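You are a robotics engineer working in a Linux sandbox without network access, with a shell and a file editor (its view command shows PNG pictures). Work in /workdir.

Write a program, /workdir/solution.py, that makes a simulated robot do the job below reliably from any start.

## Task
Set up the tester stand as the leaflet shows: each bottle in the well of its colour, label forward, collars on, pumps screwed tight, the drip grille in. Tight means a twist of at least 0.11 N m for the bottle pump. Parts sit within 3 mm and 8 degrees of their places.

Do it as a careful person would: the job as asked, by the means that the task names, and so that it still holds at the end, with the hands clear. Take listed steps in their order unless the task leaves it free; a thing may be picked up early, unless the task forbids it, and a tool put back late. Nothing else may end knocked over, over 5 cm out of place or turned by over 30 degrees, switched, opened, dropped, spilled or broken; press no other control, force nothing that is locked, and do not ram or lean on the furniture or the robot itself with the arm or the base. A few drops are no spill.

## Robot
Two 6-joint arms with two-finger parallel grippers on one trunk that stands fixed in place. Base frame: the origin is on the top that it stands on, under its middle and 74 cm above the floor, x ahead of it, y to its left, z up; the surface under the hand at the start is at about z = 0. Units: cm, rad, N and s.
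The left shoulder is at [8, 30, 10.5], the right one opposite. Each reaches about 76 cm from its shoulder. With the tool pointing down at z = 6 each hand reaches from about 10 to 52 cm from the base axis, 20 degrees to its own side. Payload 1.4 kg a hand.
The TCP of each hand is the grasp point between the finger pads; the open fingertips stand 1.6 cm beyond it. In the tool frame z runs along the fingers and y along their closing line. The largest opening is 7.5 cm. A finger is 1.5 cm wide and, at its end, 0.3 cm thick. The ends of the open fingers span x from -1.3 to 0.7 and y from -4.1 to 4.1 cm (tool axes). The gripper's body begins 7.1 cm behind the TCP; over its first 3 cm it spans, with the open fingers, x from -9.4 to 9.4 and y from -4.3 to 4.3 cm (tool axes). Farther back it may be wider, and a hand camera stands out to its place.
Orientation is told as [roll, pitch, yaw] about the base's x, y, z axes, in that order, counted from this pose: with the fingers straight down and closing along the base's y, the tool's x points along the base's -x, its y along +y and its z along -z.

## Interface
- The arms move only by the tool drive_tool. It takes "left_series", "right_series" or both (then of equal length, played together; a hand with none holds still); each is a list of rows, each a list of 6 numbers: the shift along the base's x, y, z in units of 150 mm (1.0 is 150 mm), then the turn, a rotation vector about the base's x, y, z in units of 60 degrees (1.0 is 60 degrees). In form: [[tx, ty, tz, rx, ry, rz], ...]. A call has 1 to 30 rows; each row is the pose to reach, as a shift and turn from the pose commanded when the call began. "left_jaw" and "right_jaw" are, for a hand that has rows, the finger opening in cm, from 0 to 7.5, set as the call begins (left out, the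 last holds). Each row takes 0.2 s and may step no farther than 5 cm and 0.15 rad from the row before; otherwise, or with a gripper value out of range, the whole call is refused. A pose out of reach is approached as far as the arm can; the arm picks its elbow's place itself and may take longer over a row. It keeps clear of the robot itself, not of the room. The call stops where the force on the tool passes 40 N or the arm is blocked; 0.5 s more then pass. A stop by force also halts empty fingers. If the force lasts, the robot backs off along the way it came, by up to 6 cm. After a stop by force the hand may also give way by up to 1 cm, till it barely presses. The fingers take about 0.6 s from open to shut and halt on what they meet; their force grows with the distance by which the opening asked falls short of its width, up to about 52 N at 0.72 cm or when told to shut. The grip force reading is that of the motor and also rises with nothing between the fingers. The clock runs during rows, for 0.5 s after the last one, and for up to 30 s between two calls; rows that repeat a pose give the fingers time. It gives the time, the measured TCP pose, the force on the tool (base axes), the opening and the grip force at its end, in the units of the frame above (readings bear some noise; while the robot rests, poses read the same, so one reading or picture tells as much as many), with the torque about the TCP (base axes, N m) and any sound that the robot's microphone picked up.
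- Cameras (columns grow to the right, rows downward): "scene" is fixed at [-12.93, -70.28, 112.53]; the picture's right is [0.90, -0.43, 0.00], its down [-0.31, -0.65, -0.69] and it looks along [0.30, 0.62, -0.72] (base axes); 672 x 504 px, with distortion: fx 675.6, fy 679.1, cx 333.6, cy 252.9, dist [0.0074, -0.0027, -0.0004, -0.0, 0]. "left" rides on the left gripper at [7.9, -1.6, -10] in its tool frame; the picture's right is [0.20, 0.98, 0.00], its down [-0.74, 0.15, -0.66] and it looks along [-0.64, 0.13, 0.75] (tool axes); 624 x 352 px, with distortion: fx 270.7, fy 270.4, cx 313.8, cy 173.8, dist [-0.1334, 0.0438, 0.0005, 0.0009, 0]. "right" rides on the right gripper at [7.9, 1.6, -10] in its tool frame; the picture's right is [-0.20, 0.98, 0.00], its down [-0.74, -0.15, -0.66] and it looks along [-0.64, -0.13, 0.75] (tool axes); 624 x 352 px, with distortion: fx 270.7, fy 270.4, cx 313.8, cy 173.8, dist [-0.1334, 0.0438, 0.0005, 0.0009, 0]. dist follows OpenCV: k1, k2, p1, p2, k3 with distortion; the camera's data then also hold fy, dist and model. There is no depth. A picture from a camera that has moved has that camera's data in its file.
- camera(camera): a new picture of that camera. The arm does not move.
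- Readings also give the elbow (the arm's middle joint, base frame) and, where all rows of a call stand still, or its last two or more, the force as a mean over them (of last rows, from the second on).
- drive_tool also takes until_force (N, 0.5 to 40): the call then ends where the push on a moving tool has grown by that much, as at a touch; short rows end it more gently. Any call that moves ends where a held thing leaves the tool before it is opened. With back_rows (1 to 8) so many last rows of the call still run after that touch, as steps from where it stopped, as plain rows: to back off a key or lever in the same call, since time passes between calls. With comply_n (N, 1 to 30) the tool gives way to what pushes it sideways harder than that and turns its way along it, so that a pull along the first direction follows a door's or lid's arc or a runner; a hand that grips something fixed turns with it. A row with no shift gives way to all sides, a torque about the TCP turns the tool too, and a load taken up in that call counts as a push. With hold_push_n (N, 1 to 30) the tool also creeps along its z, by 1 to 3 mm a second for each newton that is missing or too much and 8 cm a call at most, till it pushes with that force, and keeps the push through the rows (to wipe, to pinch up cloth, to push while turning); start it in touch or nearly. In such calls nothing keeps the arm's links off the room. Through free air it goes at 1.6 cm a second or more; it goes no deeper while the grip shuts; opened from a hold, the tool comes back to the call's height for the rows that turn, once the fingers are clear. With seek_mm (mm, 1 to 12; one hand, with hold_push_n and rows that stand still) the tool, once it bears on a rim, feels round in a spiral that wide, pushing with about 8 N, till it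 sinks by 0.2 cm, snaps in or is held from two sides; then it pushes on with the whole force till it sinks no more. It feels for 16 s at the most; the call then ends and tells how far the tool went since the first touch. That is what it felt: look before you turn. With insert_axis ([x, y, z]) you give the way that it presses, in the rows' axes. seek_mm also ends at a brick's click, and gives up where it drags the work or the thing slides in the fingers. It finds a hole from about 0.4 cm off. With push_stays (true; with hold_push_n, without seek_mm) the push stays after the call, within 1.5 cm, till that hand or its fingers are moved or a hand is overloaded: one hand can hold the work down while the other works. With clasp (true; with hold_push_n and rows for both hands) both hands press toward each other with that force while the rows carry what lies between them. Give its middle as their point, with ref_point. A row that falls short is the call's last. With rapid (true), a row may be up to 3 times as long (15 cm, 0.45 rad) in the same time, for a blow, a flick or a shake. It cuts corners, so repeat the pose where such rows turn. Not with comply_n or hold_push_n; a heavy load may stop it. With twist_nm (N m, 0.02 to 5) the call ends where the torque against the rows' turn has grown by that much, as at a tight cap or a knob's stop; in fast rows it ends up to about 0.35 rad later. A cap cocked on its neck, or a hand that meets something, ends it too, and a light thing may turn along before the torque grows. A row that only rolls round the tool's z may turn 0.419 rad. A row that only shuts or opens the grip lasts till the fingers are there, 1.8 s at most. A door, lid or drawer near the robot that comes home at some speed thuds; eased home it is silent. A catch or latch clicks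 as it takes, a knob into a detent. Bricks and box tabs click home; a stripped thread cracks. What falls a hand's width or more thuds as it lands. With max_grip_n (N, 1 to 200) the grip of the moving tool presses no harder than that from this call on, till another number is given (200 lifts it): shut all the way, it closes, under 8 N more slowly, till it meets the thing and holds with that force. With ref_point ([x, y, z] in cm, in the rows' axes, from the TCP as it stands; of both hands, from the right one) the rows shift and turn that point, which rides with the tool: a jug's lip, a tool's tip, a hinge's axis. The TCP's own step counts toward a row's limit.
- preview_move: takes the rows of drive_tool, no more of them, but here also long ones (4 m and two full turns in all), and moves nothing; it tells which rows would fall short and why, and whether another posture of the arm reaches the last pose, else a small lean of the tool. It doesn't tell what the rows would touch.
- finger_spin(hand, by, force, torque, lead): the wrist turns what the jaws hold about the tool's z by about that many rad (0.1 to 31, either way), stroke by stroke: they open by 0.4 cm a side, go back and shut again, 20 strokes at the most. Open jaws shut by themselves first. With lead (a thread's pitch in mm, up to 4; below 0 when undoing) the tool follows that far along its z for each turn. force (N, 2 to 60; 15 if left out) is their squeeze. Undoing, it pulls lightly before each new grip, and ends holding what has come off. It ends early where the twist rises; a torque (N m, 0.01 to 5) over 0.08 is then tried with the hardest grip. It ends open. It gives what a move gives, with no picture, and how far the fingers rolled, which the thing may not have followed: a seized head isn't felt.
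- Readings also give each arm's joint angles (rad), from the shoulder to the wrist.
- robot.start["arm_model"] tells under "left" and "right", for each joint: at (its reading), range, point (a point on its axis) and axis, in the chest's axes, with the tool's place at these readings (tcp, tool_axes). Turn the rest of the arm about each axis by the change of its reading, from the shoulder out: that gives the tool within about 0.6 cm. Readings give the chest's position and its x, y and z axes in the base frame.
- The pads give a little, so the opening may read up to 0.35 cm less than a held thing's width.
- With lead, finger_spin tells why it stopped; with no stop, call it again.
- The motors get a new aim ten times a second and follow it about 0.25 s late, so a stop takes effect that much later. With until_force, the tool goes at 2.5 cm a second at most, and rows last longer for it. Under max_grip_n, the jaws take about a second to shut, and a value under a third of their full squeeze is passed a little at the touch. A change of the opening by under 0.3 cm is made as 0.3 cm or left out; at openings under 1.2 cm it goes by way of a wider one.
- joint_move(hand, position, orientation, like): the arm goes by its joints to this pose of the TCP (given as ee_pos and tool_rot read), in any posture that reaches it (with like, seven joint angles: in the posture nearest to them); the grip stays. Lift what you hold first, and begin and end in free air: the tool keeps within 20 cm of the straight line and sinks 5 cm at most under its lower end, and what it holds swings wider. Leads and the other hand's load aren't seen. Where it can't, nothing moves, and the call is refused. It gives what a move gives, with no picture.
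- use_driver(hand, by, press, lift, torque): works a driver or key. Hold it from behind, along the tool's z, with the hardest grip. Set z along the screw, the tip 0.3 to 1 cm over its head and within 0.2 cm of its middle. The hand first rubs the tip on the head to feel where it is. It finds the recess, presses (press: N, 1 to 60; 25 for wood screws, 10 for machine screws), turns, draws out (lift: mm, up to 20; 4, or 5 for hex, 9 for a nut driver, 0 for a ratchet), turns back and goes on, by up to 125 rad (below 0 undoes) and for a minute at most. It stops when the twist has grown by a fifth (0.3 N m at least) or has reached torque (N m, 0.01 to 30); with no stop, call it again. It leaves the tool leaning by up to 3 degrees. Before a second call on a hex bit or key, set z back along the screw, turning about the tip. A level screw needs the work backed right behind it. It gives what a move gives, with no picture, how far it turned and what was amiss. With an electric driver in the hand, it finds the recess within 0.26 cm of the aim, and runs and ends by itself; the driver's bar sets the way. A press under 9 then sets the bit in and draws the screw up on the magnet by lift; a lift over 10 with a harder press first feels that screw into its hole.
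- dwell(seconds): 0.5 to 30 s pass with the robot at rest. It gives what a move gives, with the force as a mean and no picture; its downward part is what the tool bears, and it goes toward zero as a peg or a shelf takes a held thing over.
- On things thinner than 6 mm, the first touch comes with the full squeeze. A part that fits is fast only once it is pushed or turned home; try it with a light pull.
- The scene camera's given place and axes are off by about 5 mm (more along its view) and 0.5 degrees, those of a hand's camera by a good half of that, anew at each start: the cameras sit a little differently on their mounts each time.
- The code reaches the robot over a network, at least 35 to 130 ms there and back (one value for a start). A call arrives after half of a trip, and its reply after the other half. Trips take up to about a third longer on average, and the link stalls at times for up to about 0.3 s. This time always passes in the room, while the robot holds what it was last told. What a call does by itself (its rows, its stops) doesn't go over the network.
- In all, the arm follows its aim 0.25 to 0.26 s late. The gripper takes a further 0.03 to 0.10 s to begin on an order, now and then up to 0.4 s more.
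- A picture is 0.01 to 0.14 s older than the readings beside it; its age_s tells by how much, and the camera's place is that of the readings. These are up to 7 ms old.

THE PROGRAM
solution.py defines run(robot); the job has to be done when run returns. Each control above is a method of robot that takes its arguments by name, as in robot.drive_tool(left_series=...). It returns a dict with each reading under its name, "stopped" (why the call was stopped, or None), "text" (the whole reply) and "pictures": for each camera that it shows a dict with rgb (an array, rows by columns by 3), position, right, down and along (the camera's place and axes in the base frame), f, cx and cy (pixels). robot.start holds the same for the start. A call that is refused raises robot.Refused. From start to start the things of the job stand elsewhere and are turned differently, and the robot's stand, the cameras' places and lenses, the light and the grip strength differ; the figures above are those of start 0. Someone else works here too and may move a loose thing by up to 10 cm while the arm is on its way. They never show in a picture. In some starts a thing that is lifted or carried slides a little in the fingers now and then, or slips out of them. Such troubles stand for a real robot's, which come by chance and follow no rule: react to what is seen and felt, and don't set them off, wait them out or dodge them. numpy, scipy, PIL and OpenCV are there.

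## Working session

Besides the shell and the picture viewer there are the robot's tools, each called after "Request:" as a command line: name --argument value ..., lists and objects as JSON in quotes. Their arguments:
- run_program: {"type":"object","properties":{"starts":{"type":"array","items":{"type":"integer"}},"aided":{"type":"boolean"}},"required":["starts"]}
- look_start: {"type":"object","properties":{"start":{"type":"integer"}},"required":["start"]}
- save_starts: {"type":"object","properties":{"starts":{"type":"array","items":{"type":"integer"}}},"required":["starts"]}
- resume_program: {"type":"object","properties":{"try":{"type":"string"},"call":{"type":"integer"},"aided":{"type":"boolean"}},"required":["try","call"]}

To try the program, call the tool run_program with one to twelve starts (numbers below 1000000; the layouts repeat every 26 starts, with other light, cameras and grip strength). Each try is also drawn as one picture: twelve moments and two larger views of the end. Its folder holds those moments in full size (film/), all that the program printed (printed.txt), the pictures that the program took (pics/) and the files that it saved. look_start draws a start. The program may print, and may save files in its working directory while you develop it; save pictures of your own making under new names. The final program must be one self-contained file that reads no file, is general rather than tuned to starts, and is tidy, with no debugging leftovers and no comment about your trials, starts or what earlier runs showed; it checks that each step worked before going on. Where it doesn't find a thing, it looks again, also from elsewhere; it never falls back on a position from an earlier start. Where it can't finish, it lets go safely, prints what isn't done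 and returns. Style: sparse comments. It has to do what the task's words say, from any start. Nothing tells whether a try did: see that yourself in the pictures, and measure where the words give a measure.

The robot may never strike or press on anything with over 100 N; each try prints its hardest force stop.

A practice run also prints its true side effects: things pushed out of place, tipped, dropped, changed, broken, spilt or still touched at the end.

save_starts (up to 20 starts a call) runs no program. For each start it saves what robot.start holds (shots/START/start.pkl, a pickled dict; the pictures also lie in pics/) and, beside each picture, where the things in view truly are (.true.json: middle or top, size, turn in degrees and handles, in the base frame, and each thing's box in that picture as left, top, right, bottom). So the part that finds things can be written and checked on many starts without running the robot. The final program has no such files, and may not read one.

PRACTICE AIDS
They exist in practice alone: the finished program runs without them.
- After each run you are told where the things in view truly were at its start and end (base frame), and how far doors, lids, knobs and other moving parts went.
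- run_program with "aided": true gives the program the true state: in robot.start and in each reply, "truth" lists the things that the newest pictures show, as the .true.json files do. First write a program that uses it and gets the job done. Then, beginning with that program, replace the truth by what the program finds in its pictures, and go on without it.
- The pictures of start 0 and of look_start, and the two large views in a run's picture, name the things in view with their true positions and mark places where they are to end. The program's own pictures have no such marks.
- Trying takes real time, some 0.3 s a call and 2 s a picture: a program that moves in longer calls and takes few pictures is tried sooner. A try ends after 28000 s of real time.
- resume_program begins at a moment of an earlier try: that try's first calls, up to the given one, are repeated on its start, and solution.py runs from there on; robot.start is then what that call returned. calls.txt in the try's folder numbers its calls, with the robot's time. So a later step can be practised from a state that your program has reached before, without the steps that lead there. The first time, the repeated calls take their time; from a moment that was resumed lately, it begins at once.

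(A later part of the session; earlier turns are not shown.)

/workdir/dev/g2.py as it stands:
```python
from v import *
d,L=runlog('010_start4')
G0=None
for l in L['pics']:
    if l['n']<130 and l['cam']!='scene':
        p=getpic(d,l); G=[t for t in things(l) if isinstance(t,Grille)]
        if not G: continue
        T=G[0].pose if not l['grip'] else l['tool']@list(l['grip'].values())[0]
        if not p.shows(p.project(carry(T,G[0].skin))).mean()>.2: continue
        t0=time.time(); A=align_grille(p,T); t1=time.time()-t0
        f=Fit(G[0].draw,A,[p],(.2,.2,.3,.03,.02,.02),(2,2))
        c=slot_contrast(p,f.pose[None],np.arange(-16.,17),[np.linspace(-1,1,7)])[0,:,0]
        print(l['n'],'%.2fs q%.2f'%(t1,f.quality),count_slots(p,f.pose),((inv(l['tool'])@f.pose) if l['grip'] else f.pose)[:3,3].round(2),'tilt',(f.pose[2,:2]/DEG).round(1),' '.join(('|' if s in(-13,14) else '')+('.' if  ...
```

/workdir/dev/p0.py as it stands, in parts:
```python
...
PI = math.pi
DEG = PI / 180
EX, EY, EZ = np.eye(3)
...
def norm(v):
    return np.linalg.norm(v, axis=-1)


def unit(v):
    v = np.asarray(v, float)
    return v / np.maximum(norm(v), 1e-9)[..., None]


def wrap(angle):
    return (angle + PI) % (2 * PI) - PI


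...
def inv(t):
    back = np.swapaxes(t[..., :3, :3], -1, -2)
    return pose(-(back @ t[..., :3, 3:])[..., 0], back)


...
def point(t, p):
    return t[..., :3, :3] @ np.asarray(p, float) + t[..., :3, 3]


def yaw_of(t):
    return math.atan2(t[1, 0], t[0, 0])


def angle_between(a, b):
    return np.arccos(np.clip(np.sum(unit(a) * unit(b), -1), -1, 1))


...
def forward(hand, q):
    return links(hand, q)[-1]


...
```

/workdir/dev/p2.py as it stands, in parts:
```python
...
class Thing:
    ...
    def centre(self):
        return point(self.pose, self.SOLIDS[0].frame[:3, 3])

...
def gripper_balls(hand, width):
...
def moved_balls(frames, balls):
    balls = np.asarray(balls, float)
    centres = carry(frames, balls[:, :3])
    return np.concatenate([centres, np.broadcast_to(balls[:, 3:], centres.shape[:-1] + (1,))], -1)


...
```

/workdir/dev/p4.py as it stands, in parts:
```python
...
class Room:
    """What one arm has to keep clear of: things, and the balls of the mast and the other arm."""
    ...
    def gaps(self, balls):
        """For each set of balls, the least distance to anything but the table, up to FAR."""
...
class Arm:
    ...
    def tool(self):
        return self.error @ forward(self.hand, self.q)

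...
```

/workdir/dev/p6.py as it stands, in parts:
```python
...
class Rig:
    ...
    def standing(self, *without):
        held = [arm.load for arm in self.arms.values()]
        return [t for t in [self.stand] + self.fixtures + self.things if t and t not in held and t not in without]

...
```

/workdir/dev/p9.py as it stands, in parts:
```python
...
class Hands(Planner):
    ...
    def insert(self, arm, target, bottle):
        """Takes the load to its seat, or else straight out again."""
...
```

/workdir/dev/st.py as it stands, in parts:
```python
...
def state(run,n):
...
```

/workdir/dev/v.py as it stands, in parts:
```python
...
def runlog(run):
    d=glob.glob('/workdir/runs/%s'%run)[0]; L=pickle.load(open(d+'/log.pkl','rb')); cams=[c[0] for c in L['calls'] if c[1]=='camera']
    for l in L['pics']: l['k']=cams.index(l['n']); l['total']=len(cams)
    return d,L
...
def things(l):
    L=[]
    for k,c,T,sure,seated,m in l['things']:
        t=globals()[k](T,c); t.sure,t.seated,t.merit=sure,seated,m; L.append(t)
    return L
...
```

View /tmp/a.png

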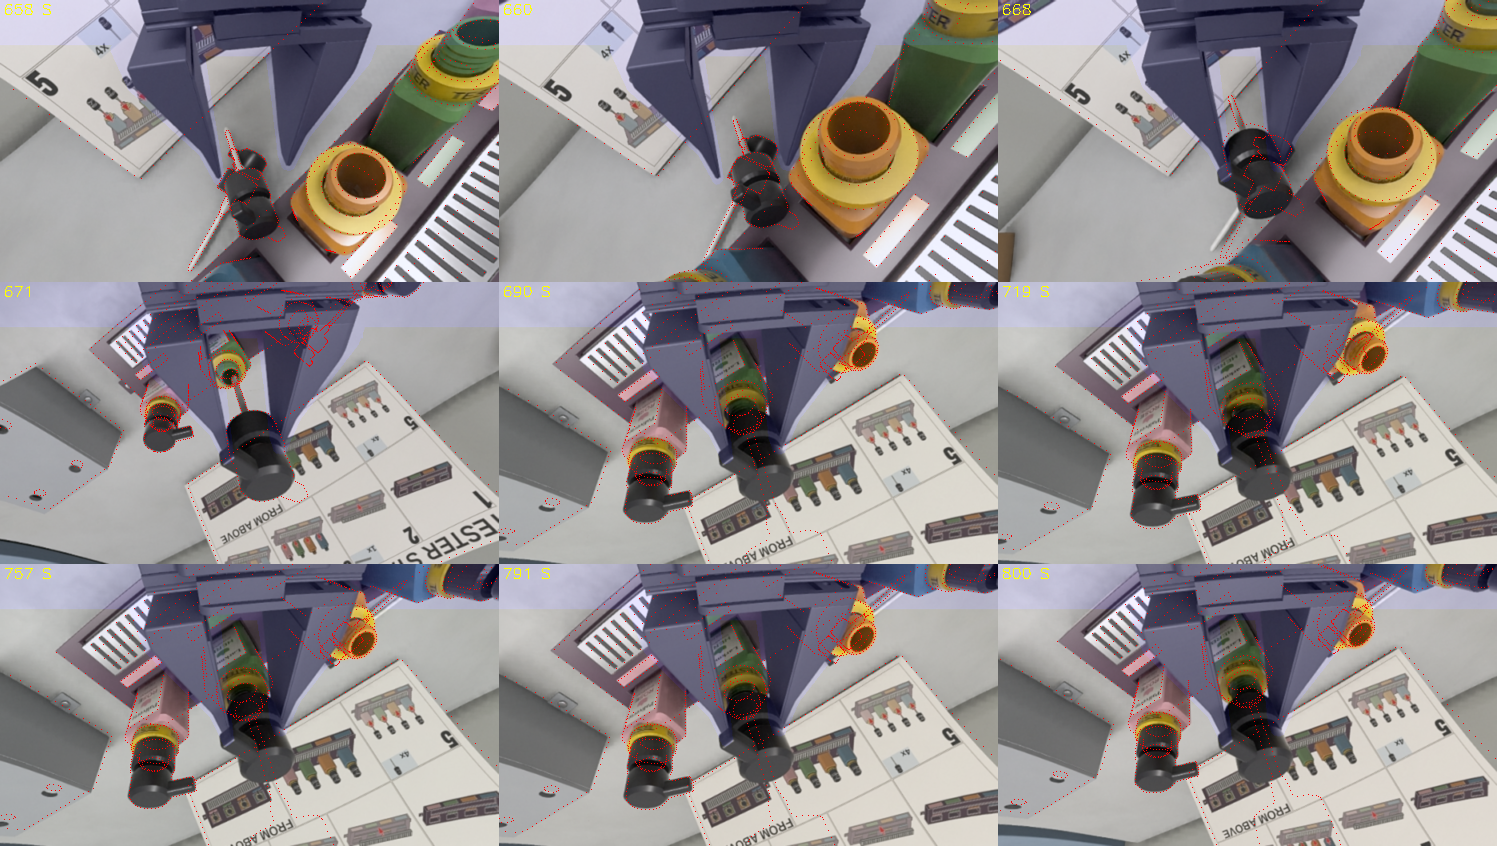

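```bash
cd /workdir/dev; cat ins.py | head -30; cat > /tmp/g.py <<'E'
import sys; sys.path.insert(0,'/workdir/dev')
from v import *
def go(run,a,b):
    d,L=runlog(run)
    for l in L['pics']:
        if a<=l['n']<=b and l['grip']:
            h=list(l['grip'])[0]; T=l['tool']@l['grip'][h]
            P=[t for t in l['truth'] if 'pump' in t['name']]
            if not P: continue
            c=point(T,(0.72,0,-1.42)); t=min(P,key=lambda t:norm(np.array(t['centre'])-c))
            B=min([t for t in things(l) if isinstance(t,Bottle)],key=lambda b:norm((b.centre-c)[:2])); tb=[t for t in l['truth'] if B.colour in t['name']]
            off=(np.array(tb[0]['centre'])-B.centre)[:2] if tb else 0*EX[:2]
            print(l['n'],'true',t['centre'],t['yaw'],'tilt',t['tilt'],'| mine',(c[:2]+off).round(1),c[2].round(1),'yaw %.0f'%(wrap(yaw_of(T)+PI/2)/DEG),'tilt %.1f'%(angle_between(T[:3,2],EZ)/DEG),'toolz',l['tool'][:3,2].round(2))
go(sys.argv[1],int(sys.argv[2]),int(sys.argv[3]))
E
python /tmp/g.py 022_start47 660 760; grep -n "PICK pump\|TROUBLE" /workdir/runs/022_start48/out.txt /workdir/runs/022_start29/out.txt -h | cut -c1-130
```

```text
import sys,re,glob
for f in sorted(sum((glob.glob('/workdir/runs/%s/out.txt'%r) for r in sys.argv[2:]),[])):
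    cur=None; out=[]
    for l in open(f):
        w=l.split()
        if len(w)>2 and w[1]=='PUT':
            cur=sys.argv[1] in l and 'FINAL' in l
            if cur: out.append('\n   %s %s%s:'%(w[0],'L' if ' left' in l else 'R',re.search(r'lean (\S+)',l)[1]))
        elif cur and len(w)>2 and w[1]=='sink':
            z=float(re.search(r'\((\S+) (\S+) (\S+)\|',l)[3]); out.append('%s%.2f'%('' if w[3]=='True' else '!',z))
        elif cur and len(w)>2 and w[1] in('SEAT','CONFIRM'): out.append('['+('T' if 'True' in l else 'F' if 'False' in l else 'N')+']')
    print(f.split('/')[-2][1:].replace('_start','/'),' '.join(out).replace('\n   ','| '))
668 true [44.2, -0.4, 8.0] 72.0 tilt 74 | mine [43.6 -0.3] 6.9 yaw -68 tilt 71.5 toolz [ 0.06  0.46 -0.88]
671 true [35.9, -11.3, 18.8] -80.0 tilt 4 | mine [ 37.2 -11. ] 18.6 yaw 106 tilt 0.9 toolz [ 0.87 -0.44 -0.21]
673 true [35.8, -11.6, 18.3] -80.0 tilt 1 | mine [ 37.2 -11.2] 18.3 yaw 108 tilt 1.5 toolz [ 0.88 -0.46 -0.14]
675 true [36.0, -11.3, 18.4] -80.0 tilt 1 | mine [ 37.4 -11. ] 18.4 yaw 109 tilt 0.4 toolz [ 0.88 -0.45 -0.14]
680 true [35.8, -11.6, 11.4] -80.0 tilt 1 | mine [ 37.2 -11.2] 11.6 yaw 109 tilt 0.4 toolz [ 0.88 -0.45 -0.14]
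685 true [35.8, -11.6, 10.9] -80.0 tilt 1 | mine [ 37.2 -11.2] 11.1 yaw 108 tilt 0.5 toolz [ 0.88 -0.45 -0.14]
690 true [36.0, -11.3, 11.2] -80.0 tilt 1 | mine [ 37.4 -10.9] 11.4 yaw 108 tilt 0.4 toolz [ 0.88 -0.45 -0.14]
695 true [36.0, -11.3, 11.1] -80.0 tilt 1 | mine [ 37.4 -10.9] 11.3 yaw 108 tilt 0.1 toolz [ 0.88 -0.45 -0.14]
700 true [35.7, -11.4, 11.9] -80.0 tilt 4 | mine [ 37.1 -11. ] 12.2 yaw 108 tilt 3.7 toolz [ 0.88 -0.46 -0.09]
703 true [35.9, -11.1, 10.9] -80.0 tilt 1 | mine [ 37.2 -10.7] 11.1 yaw 109 tilt 0.1 toolz [ 0.88 -0.45 -0.14]
707 true [35.9, -11.5, 11.2] -79.0 tilt 1 | mine [ 37.3 -11.1] 11.3 yaw 109 tilt 0.1 toolz [ 0.88 -0.45 -0.14]
712 true [36.0, -11.3, 10.9] -79.0 tilt 1 | mine [ 37.4 -10.9] 11.1 yaw 109 tilt 0.2 toolz [ 0.88 -0.45 -0.14]
716 true [35.9, -11.2, 12.2] -80.0 tilt 4 | mine [ 37.4 -10.9] 12.4 yaw 108 tilt 3.1 toolz [ 0.88 -0.46 -0.09]
719 true [35.7, -11.7, 10.9] -79.0 tilt 1 | mine [ 37.1 -11.3] 11.1 yaw 109 tilt 0.3 toolz [ 0.88 -0.45 -0.14]
722 true [35.7, -11.6, 11.1] -80.0 tilt 1 | mine [ 37.1 -11.2] 11.2 yaw 109 tilt 0.7 toolz [ 0.88 -0.45 -0.14]
726 true [35.8, -11.2, 11.1] -80.0 tilt 1 | mine [ 37.1 -10.7] 11.3 yaw 109 tilt 0.2 toolz [ 0.88 -0.45 -0.14]
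731 true [35.4, -11.1, 12.0] -80.0 tilt 4 | mine [ 36.8 -10.6] 12.3 yaw 108 tilt 3.7 toolz [ 0.89 -0.46 -0.08]
734 true [35.5, -11.0, 11.3] -79.0 tilt 1 | mine [ 36.8 -10.5] 11.5 yaw 109 tilt 0.7 toolz [ 0.88 -0.45 -0.14]
739 true [36.1, -11.4, 11.3] -80.0 tilt 1 | mine [ 37.4 -11. ] 11.4 yaw 108 tilt 1.1 toolz [ 0.88 -0.45 -0.15]
744 true [36.0, -11.4, 11.8] -80.0 tilt 4 | mine [ 37.5 -11.1] 12.0 yaw 108 tilt 3.0 toolz [ 0.88 -0.46 -0.09]
747 true [36.0, -11.5, 11.0] -80.0 tilt 1 | mine [ 37.4 -11.1] 11.2 yaw 108 tilt 0.9 toolz [ 0.88 -0.46 -0.14]
752 true [35.6, -11.0, 11.1] -80.0 tilt 1 | mine [ 36.9 -10.5] 11.3 yaw 109 tilt 0.5 toolz [ 0.88 -0.45 -0.14]
757 true [35.6, -11.1, 11.2] -80.0 tilt 1 | mine [ 36.9 -10.6] 11.4 yaw 109 tilt 0.2 toolz [ 0.88 -0.45 -0.14]
75:#368 PICK pump right cost 5.1 lean 64 open 5.4 FINAL [ 53. -31.   2.] t 531
78:#380 TROUBLE the pump has slid in the fingers 
80:#380 TROUBLE there is no place for the pump as it is held 
82:#380 TROUBLE there is no place for the pump as it is held 
84:#380 TROUBLE there is no place for the pump as it is held 
87:#390 PICK pump right cost 8.2 lean 82 open 4.1 FINAL [ 51. -20.   2.] t 571
103:#477 PICK pump right cost 11.7 lean -64 open 5.4 FINAL [ 54. -16.   1.] t 720
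120:#559 PICK pump right cost 11.8 lean 64 open 5.4 FINAL [ 49. -38.   1.] t 865
146:#743 TROUBLE the pump doesn't go in 
148:#743 TROUBLE there is no place for the pump as it is held 
150:#743 TROUBLE there is no place for the pump as it is held 
152:#743 TROUBLE there is no place for the pump as it is held 
156:#745 TROUBLE the pump has slid in the fingers 
161:#758 PICK pump right cost 13.2 lean -78 open 5.4 spot [ 34. -24.] [ 45. -65.   2.] t 1060
166:#780 PICK pump right cost 3.6 lean 73 open 5.4 FINAL [ 12. -56.   2.] t 1090
181:#866 PICK pump right cost 14.9 lean -78 open 5.4 spot [-25. -14.] [ 38. -69.   2.] t 1235
186:#887 PICK pump right cost 3.7 lean 73 open 5.4 FINAL [ 13. -51.   2.] t 1264
7:#67 TROUBLE the left arm finds no free way 
10:#68 TROUBLE the left arm finds no free way 
26:#112 TROUBLE the orange bottle has slid in the fingers 
82:#299 TROUBLE the collar is not seen where it was 
92:#335 TROUBLE no collar can be taken 
94:#335 TROUBLE no collar can be taken 
102:#372 PICK pump right cost 9.1 lean -90 open 5.4 spot [ 29. -24.] [ 31. -35.   1.] t 629
107:#390 PICK pump right cost 3.6 lean 73 open 5.4 FINAL [ 25. -18.   2.] t 662
123:#484 PICK pump right cost 11.8 lean -64 open 5.4 FINAL [ 34. -24.   1.] t 818
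126:#496 TROUBLE the pump has slid in the fingers 
147:#691 TROUBLE the pump doesn't go in 
149:#691 TROUBLE there is no place for the pump as it is held 
151:#691 TROUBLE there is no place for the pump as it is held 
156:#705 PICK pump left cost 12.1 lean -78 open 4.1 FINAL [ 21. -22.   2.] t 1045
158:#709 TROUBLE the pump lies otherwise than it seemed 
159:#709 PICK pump right cost 5.7 lean 73 open 5.4 FINAL [ 21. -22.   2.] t 1063
161:#721 TROUBLE the right hand doesn't get to the pump 
162:#721 PICK pump right cost 13.6 lean -90 open 5.4 spot [ 26. -24.] [ 21. -22.   2.] t 1088
166:#738 PICK pump right cost 7.6 lean 73 open 5.4 FINAL [ 31. -37.   1.] t 1116
183:#835 TROUBLE no pump can be taken 
184:#835 PICK pump left cost 21.3 lean 80 open 2.2 spot [ -8. -26.] [42.  7.  1.] t 1277
193:#863 PICK pump right cost 23.7 lean 80 open 2.2 spot [ 23. -20.] [ 13. -12.   2.] t 1337
201:#886 PICK pump right cost 4.0 lean 73 open 5.4 FINAL [ 15. -14.   1.] t 1379
204:#889 TROUBLE the pump is not seen where it was 
205:#889 PICK pump right cost 5.7 lean 73 open 5.4 FINAL [ 29. -29.   2.] t 1387
221:#990 PICK pump right cost 9.9 lean -78 open 5.4 spot [ 19. -17.] [ 15. -16.   2.] t 1548
227:#1011 PICK pump right cost 3.6 lean 73 open 5.4 FINAL [ 31. -30.   2.] t 1579
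```

```bash
cd /workdir/dev; cat > /tmp/g.py <<'E'
import sys,re; sys.path.insert(0,'/workdir/dev')
from st import *
def go(run,a,b):
    N=[int(l.split()[0][1:]) for l in open('/workdir/runs/%s/out.txt'%run) if ' sink ' in l and 'False' in l]
    for n in [n for n in N if a<=n<=b][:4]:
        r,d,L,l=state(run,n); h=list(l['grip'])[0]; A=r.arms[h]; c=[c for c in L['calls'] if c[0]==n][0]
        A.error=l['tool']@inv(forward(h,l['q']+A.zeros))
        B=moved_balls(A.tool,gripper_balls(h,A.width)); G=np.array([Room(h,[o],[]).gaps(B[:,None]) for o in r.standing()]); i,k=np.unravel_index(G.argmin(),G.shape)
        f=np.array(c[3][h+'_contact_force']); m=100*np.array(c[3][h+'_ft_torque']); p=np.cross(f,m)/(f@f)
        P=A.tool@A.grip
        print(run,n,'f',f,'line through (tool)',(p@A.tool[:3,:3]).round(1),'dir',(unit(f)@A.tool[:3,:3]).round(2),'gap %.2f'%G.min(),r.standing()[i],gripper_balls(h,A.width)[k].round(1),'pump origin',A.grip[:3,3].round(1))
go('022_start47',660,800); go('022_start48',560,745); go('022_start29',490,700)
E
python /tmp/g.py; sed -n 120,132p /workdir/runs/022_start48/out.txt | cut -c1-150;  sed -n 123,136p /workdir/runs/022_start29/out.txt | cut -c1-150
```

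```text
022_start47 698 f [-1.9  0.8  9.5] line through (tool) [-2.4  2.8 -7.6] dir [ 0.95  0.01 -0.3 ] gap -0.07 grille [-7.9 -2.9 -8.4  1.7] pump origin [-0.5 -0.   0.5]
022_start47 714 f [-4.4  3.  10. ] line through (tool) [-5.7  3.  -9. ] dir [ 0.84 -0.06 -0.55] gap -0.06 grille [-7.9 -2.9 -8.4  1.7] pump origin [-0.5 -0.   0.5]
022_start47 729 f [-3.7  0.9 10.7] line through (tool) [-4.3  2.9 -9.2] dir [ 0.91  0.08 -0.41] gap -0.01 grille [-7.9 -2.9 -8.4  1.7] pump origin [-0.5 -0.   0.5]
022_start47 742 f [-3.9  3.3 11. ] line through (tool) [-4.8  2.6 -8.7] dir [ 0.86 -0.1  -0.5 ] gap -0.06 grille [-7.9 -2.9 -8.4  1.7] pump origin [-0.5 -0.   0.5]
022_start48 578 f [-1.5  1.5  5.3] line through (tool) [ 2.7 -0.8 -2.7] dir [-0.71 -0.   -0.71] gap 4.00 stand [-8.8 -3.6 -7.7  0.7] pump origin [ 1.1 -0.   1.1]
022_start48 585 f [-1.3  0.1  5.7] line through (tool) [ 2.1 -1.9 -2.9] dir [-0.84 -0.13 -0.53] gap 4.00 stand [-8.8 -3.6 -7.7  0.7] pump origin [ 1.1 -0.   1.1]
022_start48 611 f [-17.4   2.4  13.4] line through (tool) [ 1.6 -0.6 -0.3] dir [-0.35 -0.55 -0.76] gap 0.68 pump [-4.2  2.4 -4.5  1. ] pump origin [ 1.1 -0.1  1.2]
022_start48 631 f [0.  1.1 4.6] line through (tool) [ 0.7 -0.1 -1.2] dir [-0.82  0.2  -0.54] gap 0.46 pump [-4.2 -2.4 -4.5  1. ] pump origin [ 1.1 -0.1  1.2]
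022_start29 525 f [-1.  -0.5  4.2] line through (tool) [-0.7 -0.1 -0.9] dir [ 0.77  0.17 -0.61] gap 0.34 blue bottle [-0.1  1.6  0.8  0.2] pump origin [ 0.1 -0.   0.8]
022_start29 545 f [-2.5 -0.2  5.1] line through (tool) [-2.6  0.1 -2.1] dir [ 0.64  0.09 -0.76] gap 0.20 blue bottle [-0.1  1.6  0.8  0.2] pump origin [ 0.1 -0.   0.8]
022_start29 569 f [-1.4 -1.   7. ] line through (tool) [-1.5  0.4 -2.1] dir [ 0.82  0.17 -0.55] gap 0.12 blue bottle [-0.1  1.6  0.8  0.2] pump origin [ 0.1 -0.   0.8]
022_start29 589 f [-1.1  0.2  3.7] line through (tool) [-1.9 -1.  -2.2] dir [ 0.76 -0.01 -0.65] gap 0.30 blue bottle [-0.1  1.6  0.8  0.2] pump origin [ 0.1 -0.   0.8]
#559 PICK pump right cost 11.8 lean 64 open 5.4 FINAL [ 49. -38.   1.] t 865
#568   held w 3.01 q 0.80 (-0.21 0.05 -0.05|-0.2 -0.9 0.4)
#568 PUT pump right cost 0.2 lean 65 open 5.4 FINAL t 878
#575   hover (-0.23 -0.17 0.08|-0.3 0.1 0.0)  err (0.00 -0.00 -0.00|-0.0 0.0 -0.0)
#578   sink 4.8 False (0.53 0.12 6.51|0.8 -2.1 -0.9) [-1.5, 1.5, 5.3]
#581   hover (-0.19 -0.11 0.34|-0.1 -0.4 -0.0)  err (0.00 -0.00 0.00|-0.0 0.0 0.0)
#585   sink 4.8 False (0.27 0.03 5.42|0.2 -1.7 -0.4) [-1.3, 0.1, 5.7]
#590   hover (-0.19 -0.06 0.28|0.4 -0.5 0.0)  err (0.00 0.00 -0.00|-0.0 -0.0 -0.0)
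#593   sink 4.8 True (-0.14 -0.29 4.74|-0.6 0.5 -0.2) [0.9, 1.4, 0.8]
#610   hover (-0.22 -0.43 -0.07|-0.8 0.3 0.0)  err (0.15 -0.61 -0.29|0.0 -0.0 0.0)
#611   sink -0.2 False (0.16 -0.39 1.09|-0.9 -1.9 -0.7) [-17.4, 2.4, 13.4]
#630   hover (0.04 0.05 -0.01|0.1 0.1 0.0)  err (0.22 -0.64 -0.43|0.0 0.0 0.0)
#631   sink -0.2 False (0.58 0.46 1.16|1.7 -2.6 -0.4) [0.0, 1.1, 4.6]
#484 PICK pump right cost 11.8 lean -64 open 5.4 FINAL [ 34. -24.   1.] t 818
#496   load True q 0.57 (0.08 -0.03 1.18|1.8 -3.8 2.0)
the pump has slid in the fingers
#496 TROUBLE the pump has slid in the fingers 
#496 PUT pump right cost 1.6 lean -64 open 5.3 FINAL t 835
#500   hover (-0.21 -0.04 0.10|-0.0 -0.5 -0.0) S err (-0.35 -0.13 0.08|-0.3 -0.3 0.0)
#503   sink 4.8 True (0.13 -0.06 4.67|-0.1 -0.1 -0.1) [-0.1, 0.1, 1.1]
#524   hover (-0.19 0.01 -0.19|-0.4 0.4 0.2) S err (-0.16 -0.05 0.21|-0.5 -0.0 0.1)
#525   sink -0.2 False (0.13 -0.10 1.00|-0.7 -1.3 0.1) [-1.0, -0.5, 4.2]
#544   hover (-0.08 0.11 -0.20|-0.1 0.3 0.0) S err (-0.17 -0.04 0.07|-0.3 0.0 0.0)
#545   sink -0.2 False (0.26 -0.05 1.00|-2.0 -1.9 0.3) [-2.5, -0.2, 5.1]
#566   hover (-0.00 0.12 0.33|-0.0 0.0 -0.1) S err (-0.16 -0.01 0.17|-0.2 -0.0 -0.0)
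#569   sink -0.2 False (0.29 -0.05 0.71|-2.1 -3.4 0.6) [-1.4, -1.0, 7.0]
#588   hover (-0.02 -0.03 -0.09|-0.1 0.1 0.2) S err (-0.09 -0.02 -0.04|-0.1 0.1 -0.1)
```

```bash
cd /workdir/dev; python ins.py pump '020_*' '022_*' | tr '|' '\n' | grep '#' | sed 's/^.*#/#/' | python -c "
import sys,re,collections
D=collections.defaultdict(list)
for l in sys.stdin:
    m=re.match(r'#\d+ [LR](-?\d+):',l.strip())
    if not m: continue
    a=int(m[1]); k=round(a/10)*10
    D[k].append((l.count('!'),'[T]' in l))
for k in sorted(D): print(k,len(D[k]),'ok',sum(b for a,b in D[k]),'misses',[a for a,b in D[k] if a])
"; python /tmp/g2.py 2>/dev/null; cat > /tmp/g.py <<'E'
import sys; sys.path.insert(0,'/workdir/dev')
from v import *
def go(run,a,b):
    d,L=runlog(run)
    for l in L['pics']:
        if a<=l['n']<=b and l['grip']:
            h=list(l['grip'])[0]; T=l['tool']@l['grip'][h]
            P=[t for t in l['truth'] if 'pump' in t['name']]
            if not P: continue
            c=point(T,(0,0,-1.42)); t=min(P,key=lambda t:norm(np.array(t['centre'])-c)); a_=(t['yaw']-90)*DEG; ax=np.array(t['centre'])-0.72*np.array([math.cos(a_),math.sin(a_),0])
            B=min([t for t in things(l) if isinstance(t,Bottle)],key=lambda b:norm((b.centre-c)[:2])); tb=[t for t in l['truth'] if B.colour in t['name']]
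            if tb: print(l['n'],l['stand'],'true rel',(ax-tb[0]['centre']+(0,0,6.5)).round(2),t['yaw'],'tilt',t['tilt'],'| mine',(c-B.centre+(0,0,B.centre[2])).round(2),'yaw %.0f'%(wrap(yaw_of(T)+PI/2)/DEG),'tilt %.1f'%(angle_between(T[:3,2],EZ)/DEG))
go(sys.argv[1],int(sys.argv[2]),int(sys.argv[3]))
E
cp /tmp/g.py pin.py; python pin.py 022_start48 568 650; python v.py 022_start48 0.8 571 575 595 600 610 630
```

```text
-80 6 ok 4 misses [1, 1, 8]
-70 1 ok 1 misses []
-60 4 ok 3 misses [8]
60 1 ok 0 misses [10]
70 17 ok 17 misses []
80 46 ok 44 misses [1, 1, 2, 1]
90 3 ok 3 misses []
568 False true rel [10.76 -5.01  5.5 ] 169.0 tilt 93 | mine [11.61 -4.14  5.34] yaw -118 tilt 82.1
570 False true rel [-0.35  0.28 19.1 ] 116.0 tilt 11 | mine [-0.16 -0.   18.91] yaw 58 tilt 0.9
572 False true rel [-0.45  0.18 18.9 ] 116.0 tilt 10 | mine [-0.28 -0.1  18.68] yaw 58 tilt 0.5
575 False true rel [-0.45  0.28 18.5 ] 116.0 tilt 11 | mine [-0.3  -0.02 18.36] yaw 58 tilt 0.4
581 False true rel [-0.45  0.3  18.7 ] 115.0 tilt 11 | mine [-0.23  0.05 18.6 ] yaw 58 tilt 0.5
588 False true rel [-0.56  0.71 18.6 ] 114.0 tilt 14 | mine [-0.23  0.04 18.41] yaw 57 tilt 0.2
590 False true rel [-0.96  1.01 18.8 ] 114.0 tilt 14 | mine [-0.57  0.5  18.57] yaw 58 tilt 0.5
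595 False true rel [-1.46  0.61 11.1 ] 114.0 tilt 15 | mine [-1.22 -0.01 11.04] yaw 57 tilt 2.2
600 False true rel [-1.26  0.42 11.2 ] 113.0 tilt 20 | mine [-0.88 -0.51 11.05] yaw 57 tilt 1.5
605 False true rel [-1.17  0.53 11.3 ] 112.0 tilt 24 | mine [-0.56 -0.38 11.12] yaw 56 tilt 1.0
610 False true rel [-1.17  0.54 11.3 ] 111.0 tilt 25 | mine [-0.45 -0.23 11.11] yaw 55 tilt 0.9
613 False true rel [-0.97  0.93 11.7 ] 112.0 tilt 28 | mine [-0.17 -0.05 11.53] yaw 55 tilt 1.0
616 False true rel [-0.87  1.03 11.7 ] 112.0 tilt 30 | mine [-0.21  0.18 11.38] yaw 55 tilt 0.8
621 False true rel [ 0.04  1.52 11.8 ] 113.0 tilt 30 | mine [ 0.02  0.25 11.41] yaw 55 tilt 0.7
624 False true rel [-0.06  1.52 11.6 ] 113.0 tilt 30 | mine [-0.24  0.05 11.19] yaw 55 tilt 0.1
629 False true rel [-0.16  1.62 11.5 ] 113.0 tilt 30 | mine [-0.17  0.14 11.16] yaw 55 tilt 0.2
634 False true rel [-0.16  1.72 11.6 ] 113.0 tilt 30 | mine [-0.27  0.2  11.26] yaw 55 tilt 0.2
638 False true rel [-0.46  1.62 11.5 ] 113.0 tilt 30 | mine [-0.34  0.24 11.17] yaw 55 tilt 0.3
642 False true rel [-0.46  1.72 11.5 ] 113.0 tilt 30 | mine [-0.41  0.18 11.16] yaw 55 tilt 0.2
644 False true rel [-0.46  1.72 11.5 ] 113.0 tilt 30 | mine [-0.4   0.21 11.16] yaw 55 tilt 0.2
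649 False true rel [-0.46  1.72 11.7 ] 113.0 tilt 30 | mine [-0.42  0.38 11.21] yaw 55 tilt 0.4
```

View /tmp/a.png

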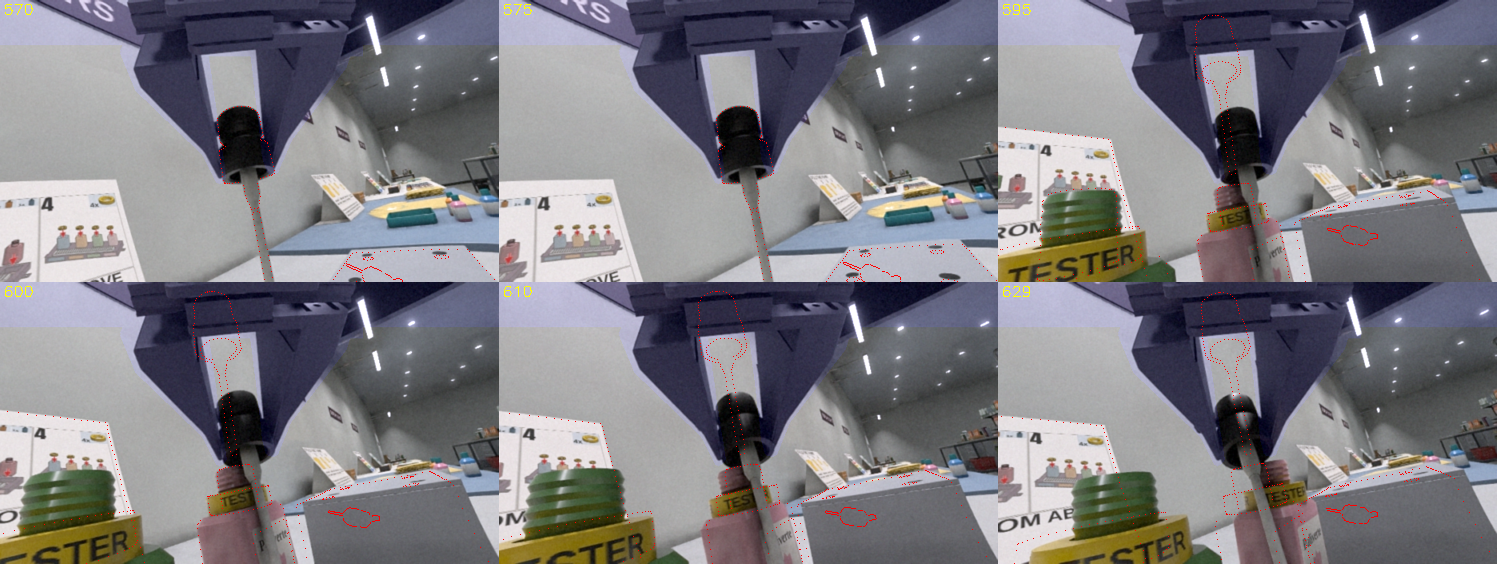

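```bash
cd /workdir/dev; wc -l p*.py; cat mk.sh; ls ../runs | tail -30
```

```text
   191 p0.py
   319 p1.py
   407 p2.py
   118 p3.py
   245 p4.py
   256 p5.py
   195 p6.py
   301 p7.py
   159 p8.py
   184 p9.py
   123 pa.py
   237 pb.py
    13 pin.py
  2748 total
#!/bin/sh
cd /workdir/dev; cat p[0-9a-c].py > ../solution.py; for f in "$@"; do echo >> ../solution.py; echo >> ../solution.py; cat $f >> ../solution.py; done; python -m py_compile ../solution.py; rm -rf ../__pycache__
019_start3
019_start5
019_start7
019_start8
019_start9
020_start0
020_start10
020_start12
020_start13
020_start15
020_start16
020_start17
020_start18
020_start19
020_start3
020_start5
020_start8
021_start12
022_start29
022_start31
022_start34
022_start38
022_start41
022_start42
022_start46
022_start47
022_start48
022_start49
022_start50
022_start51
```

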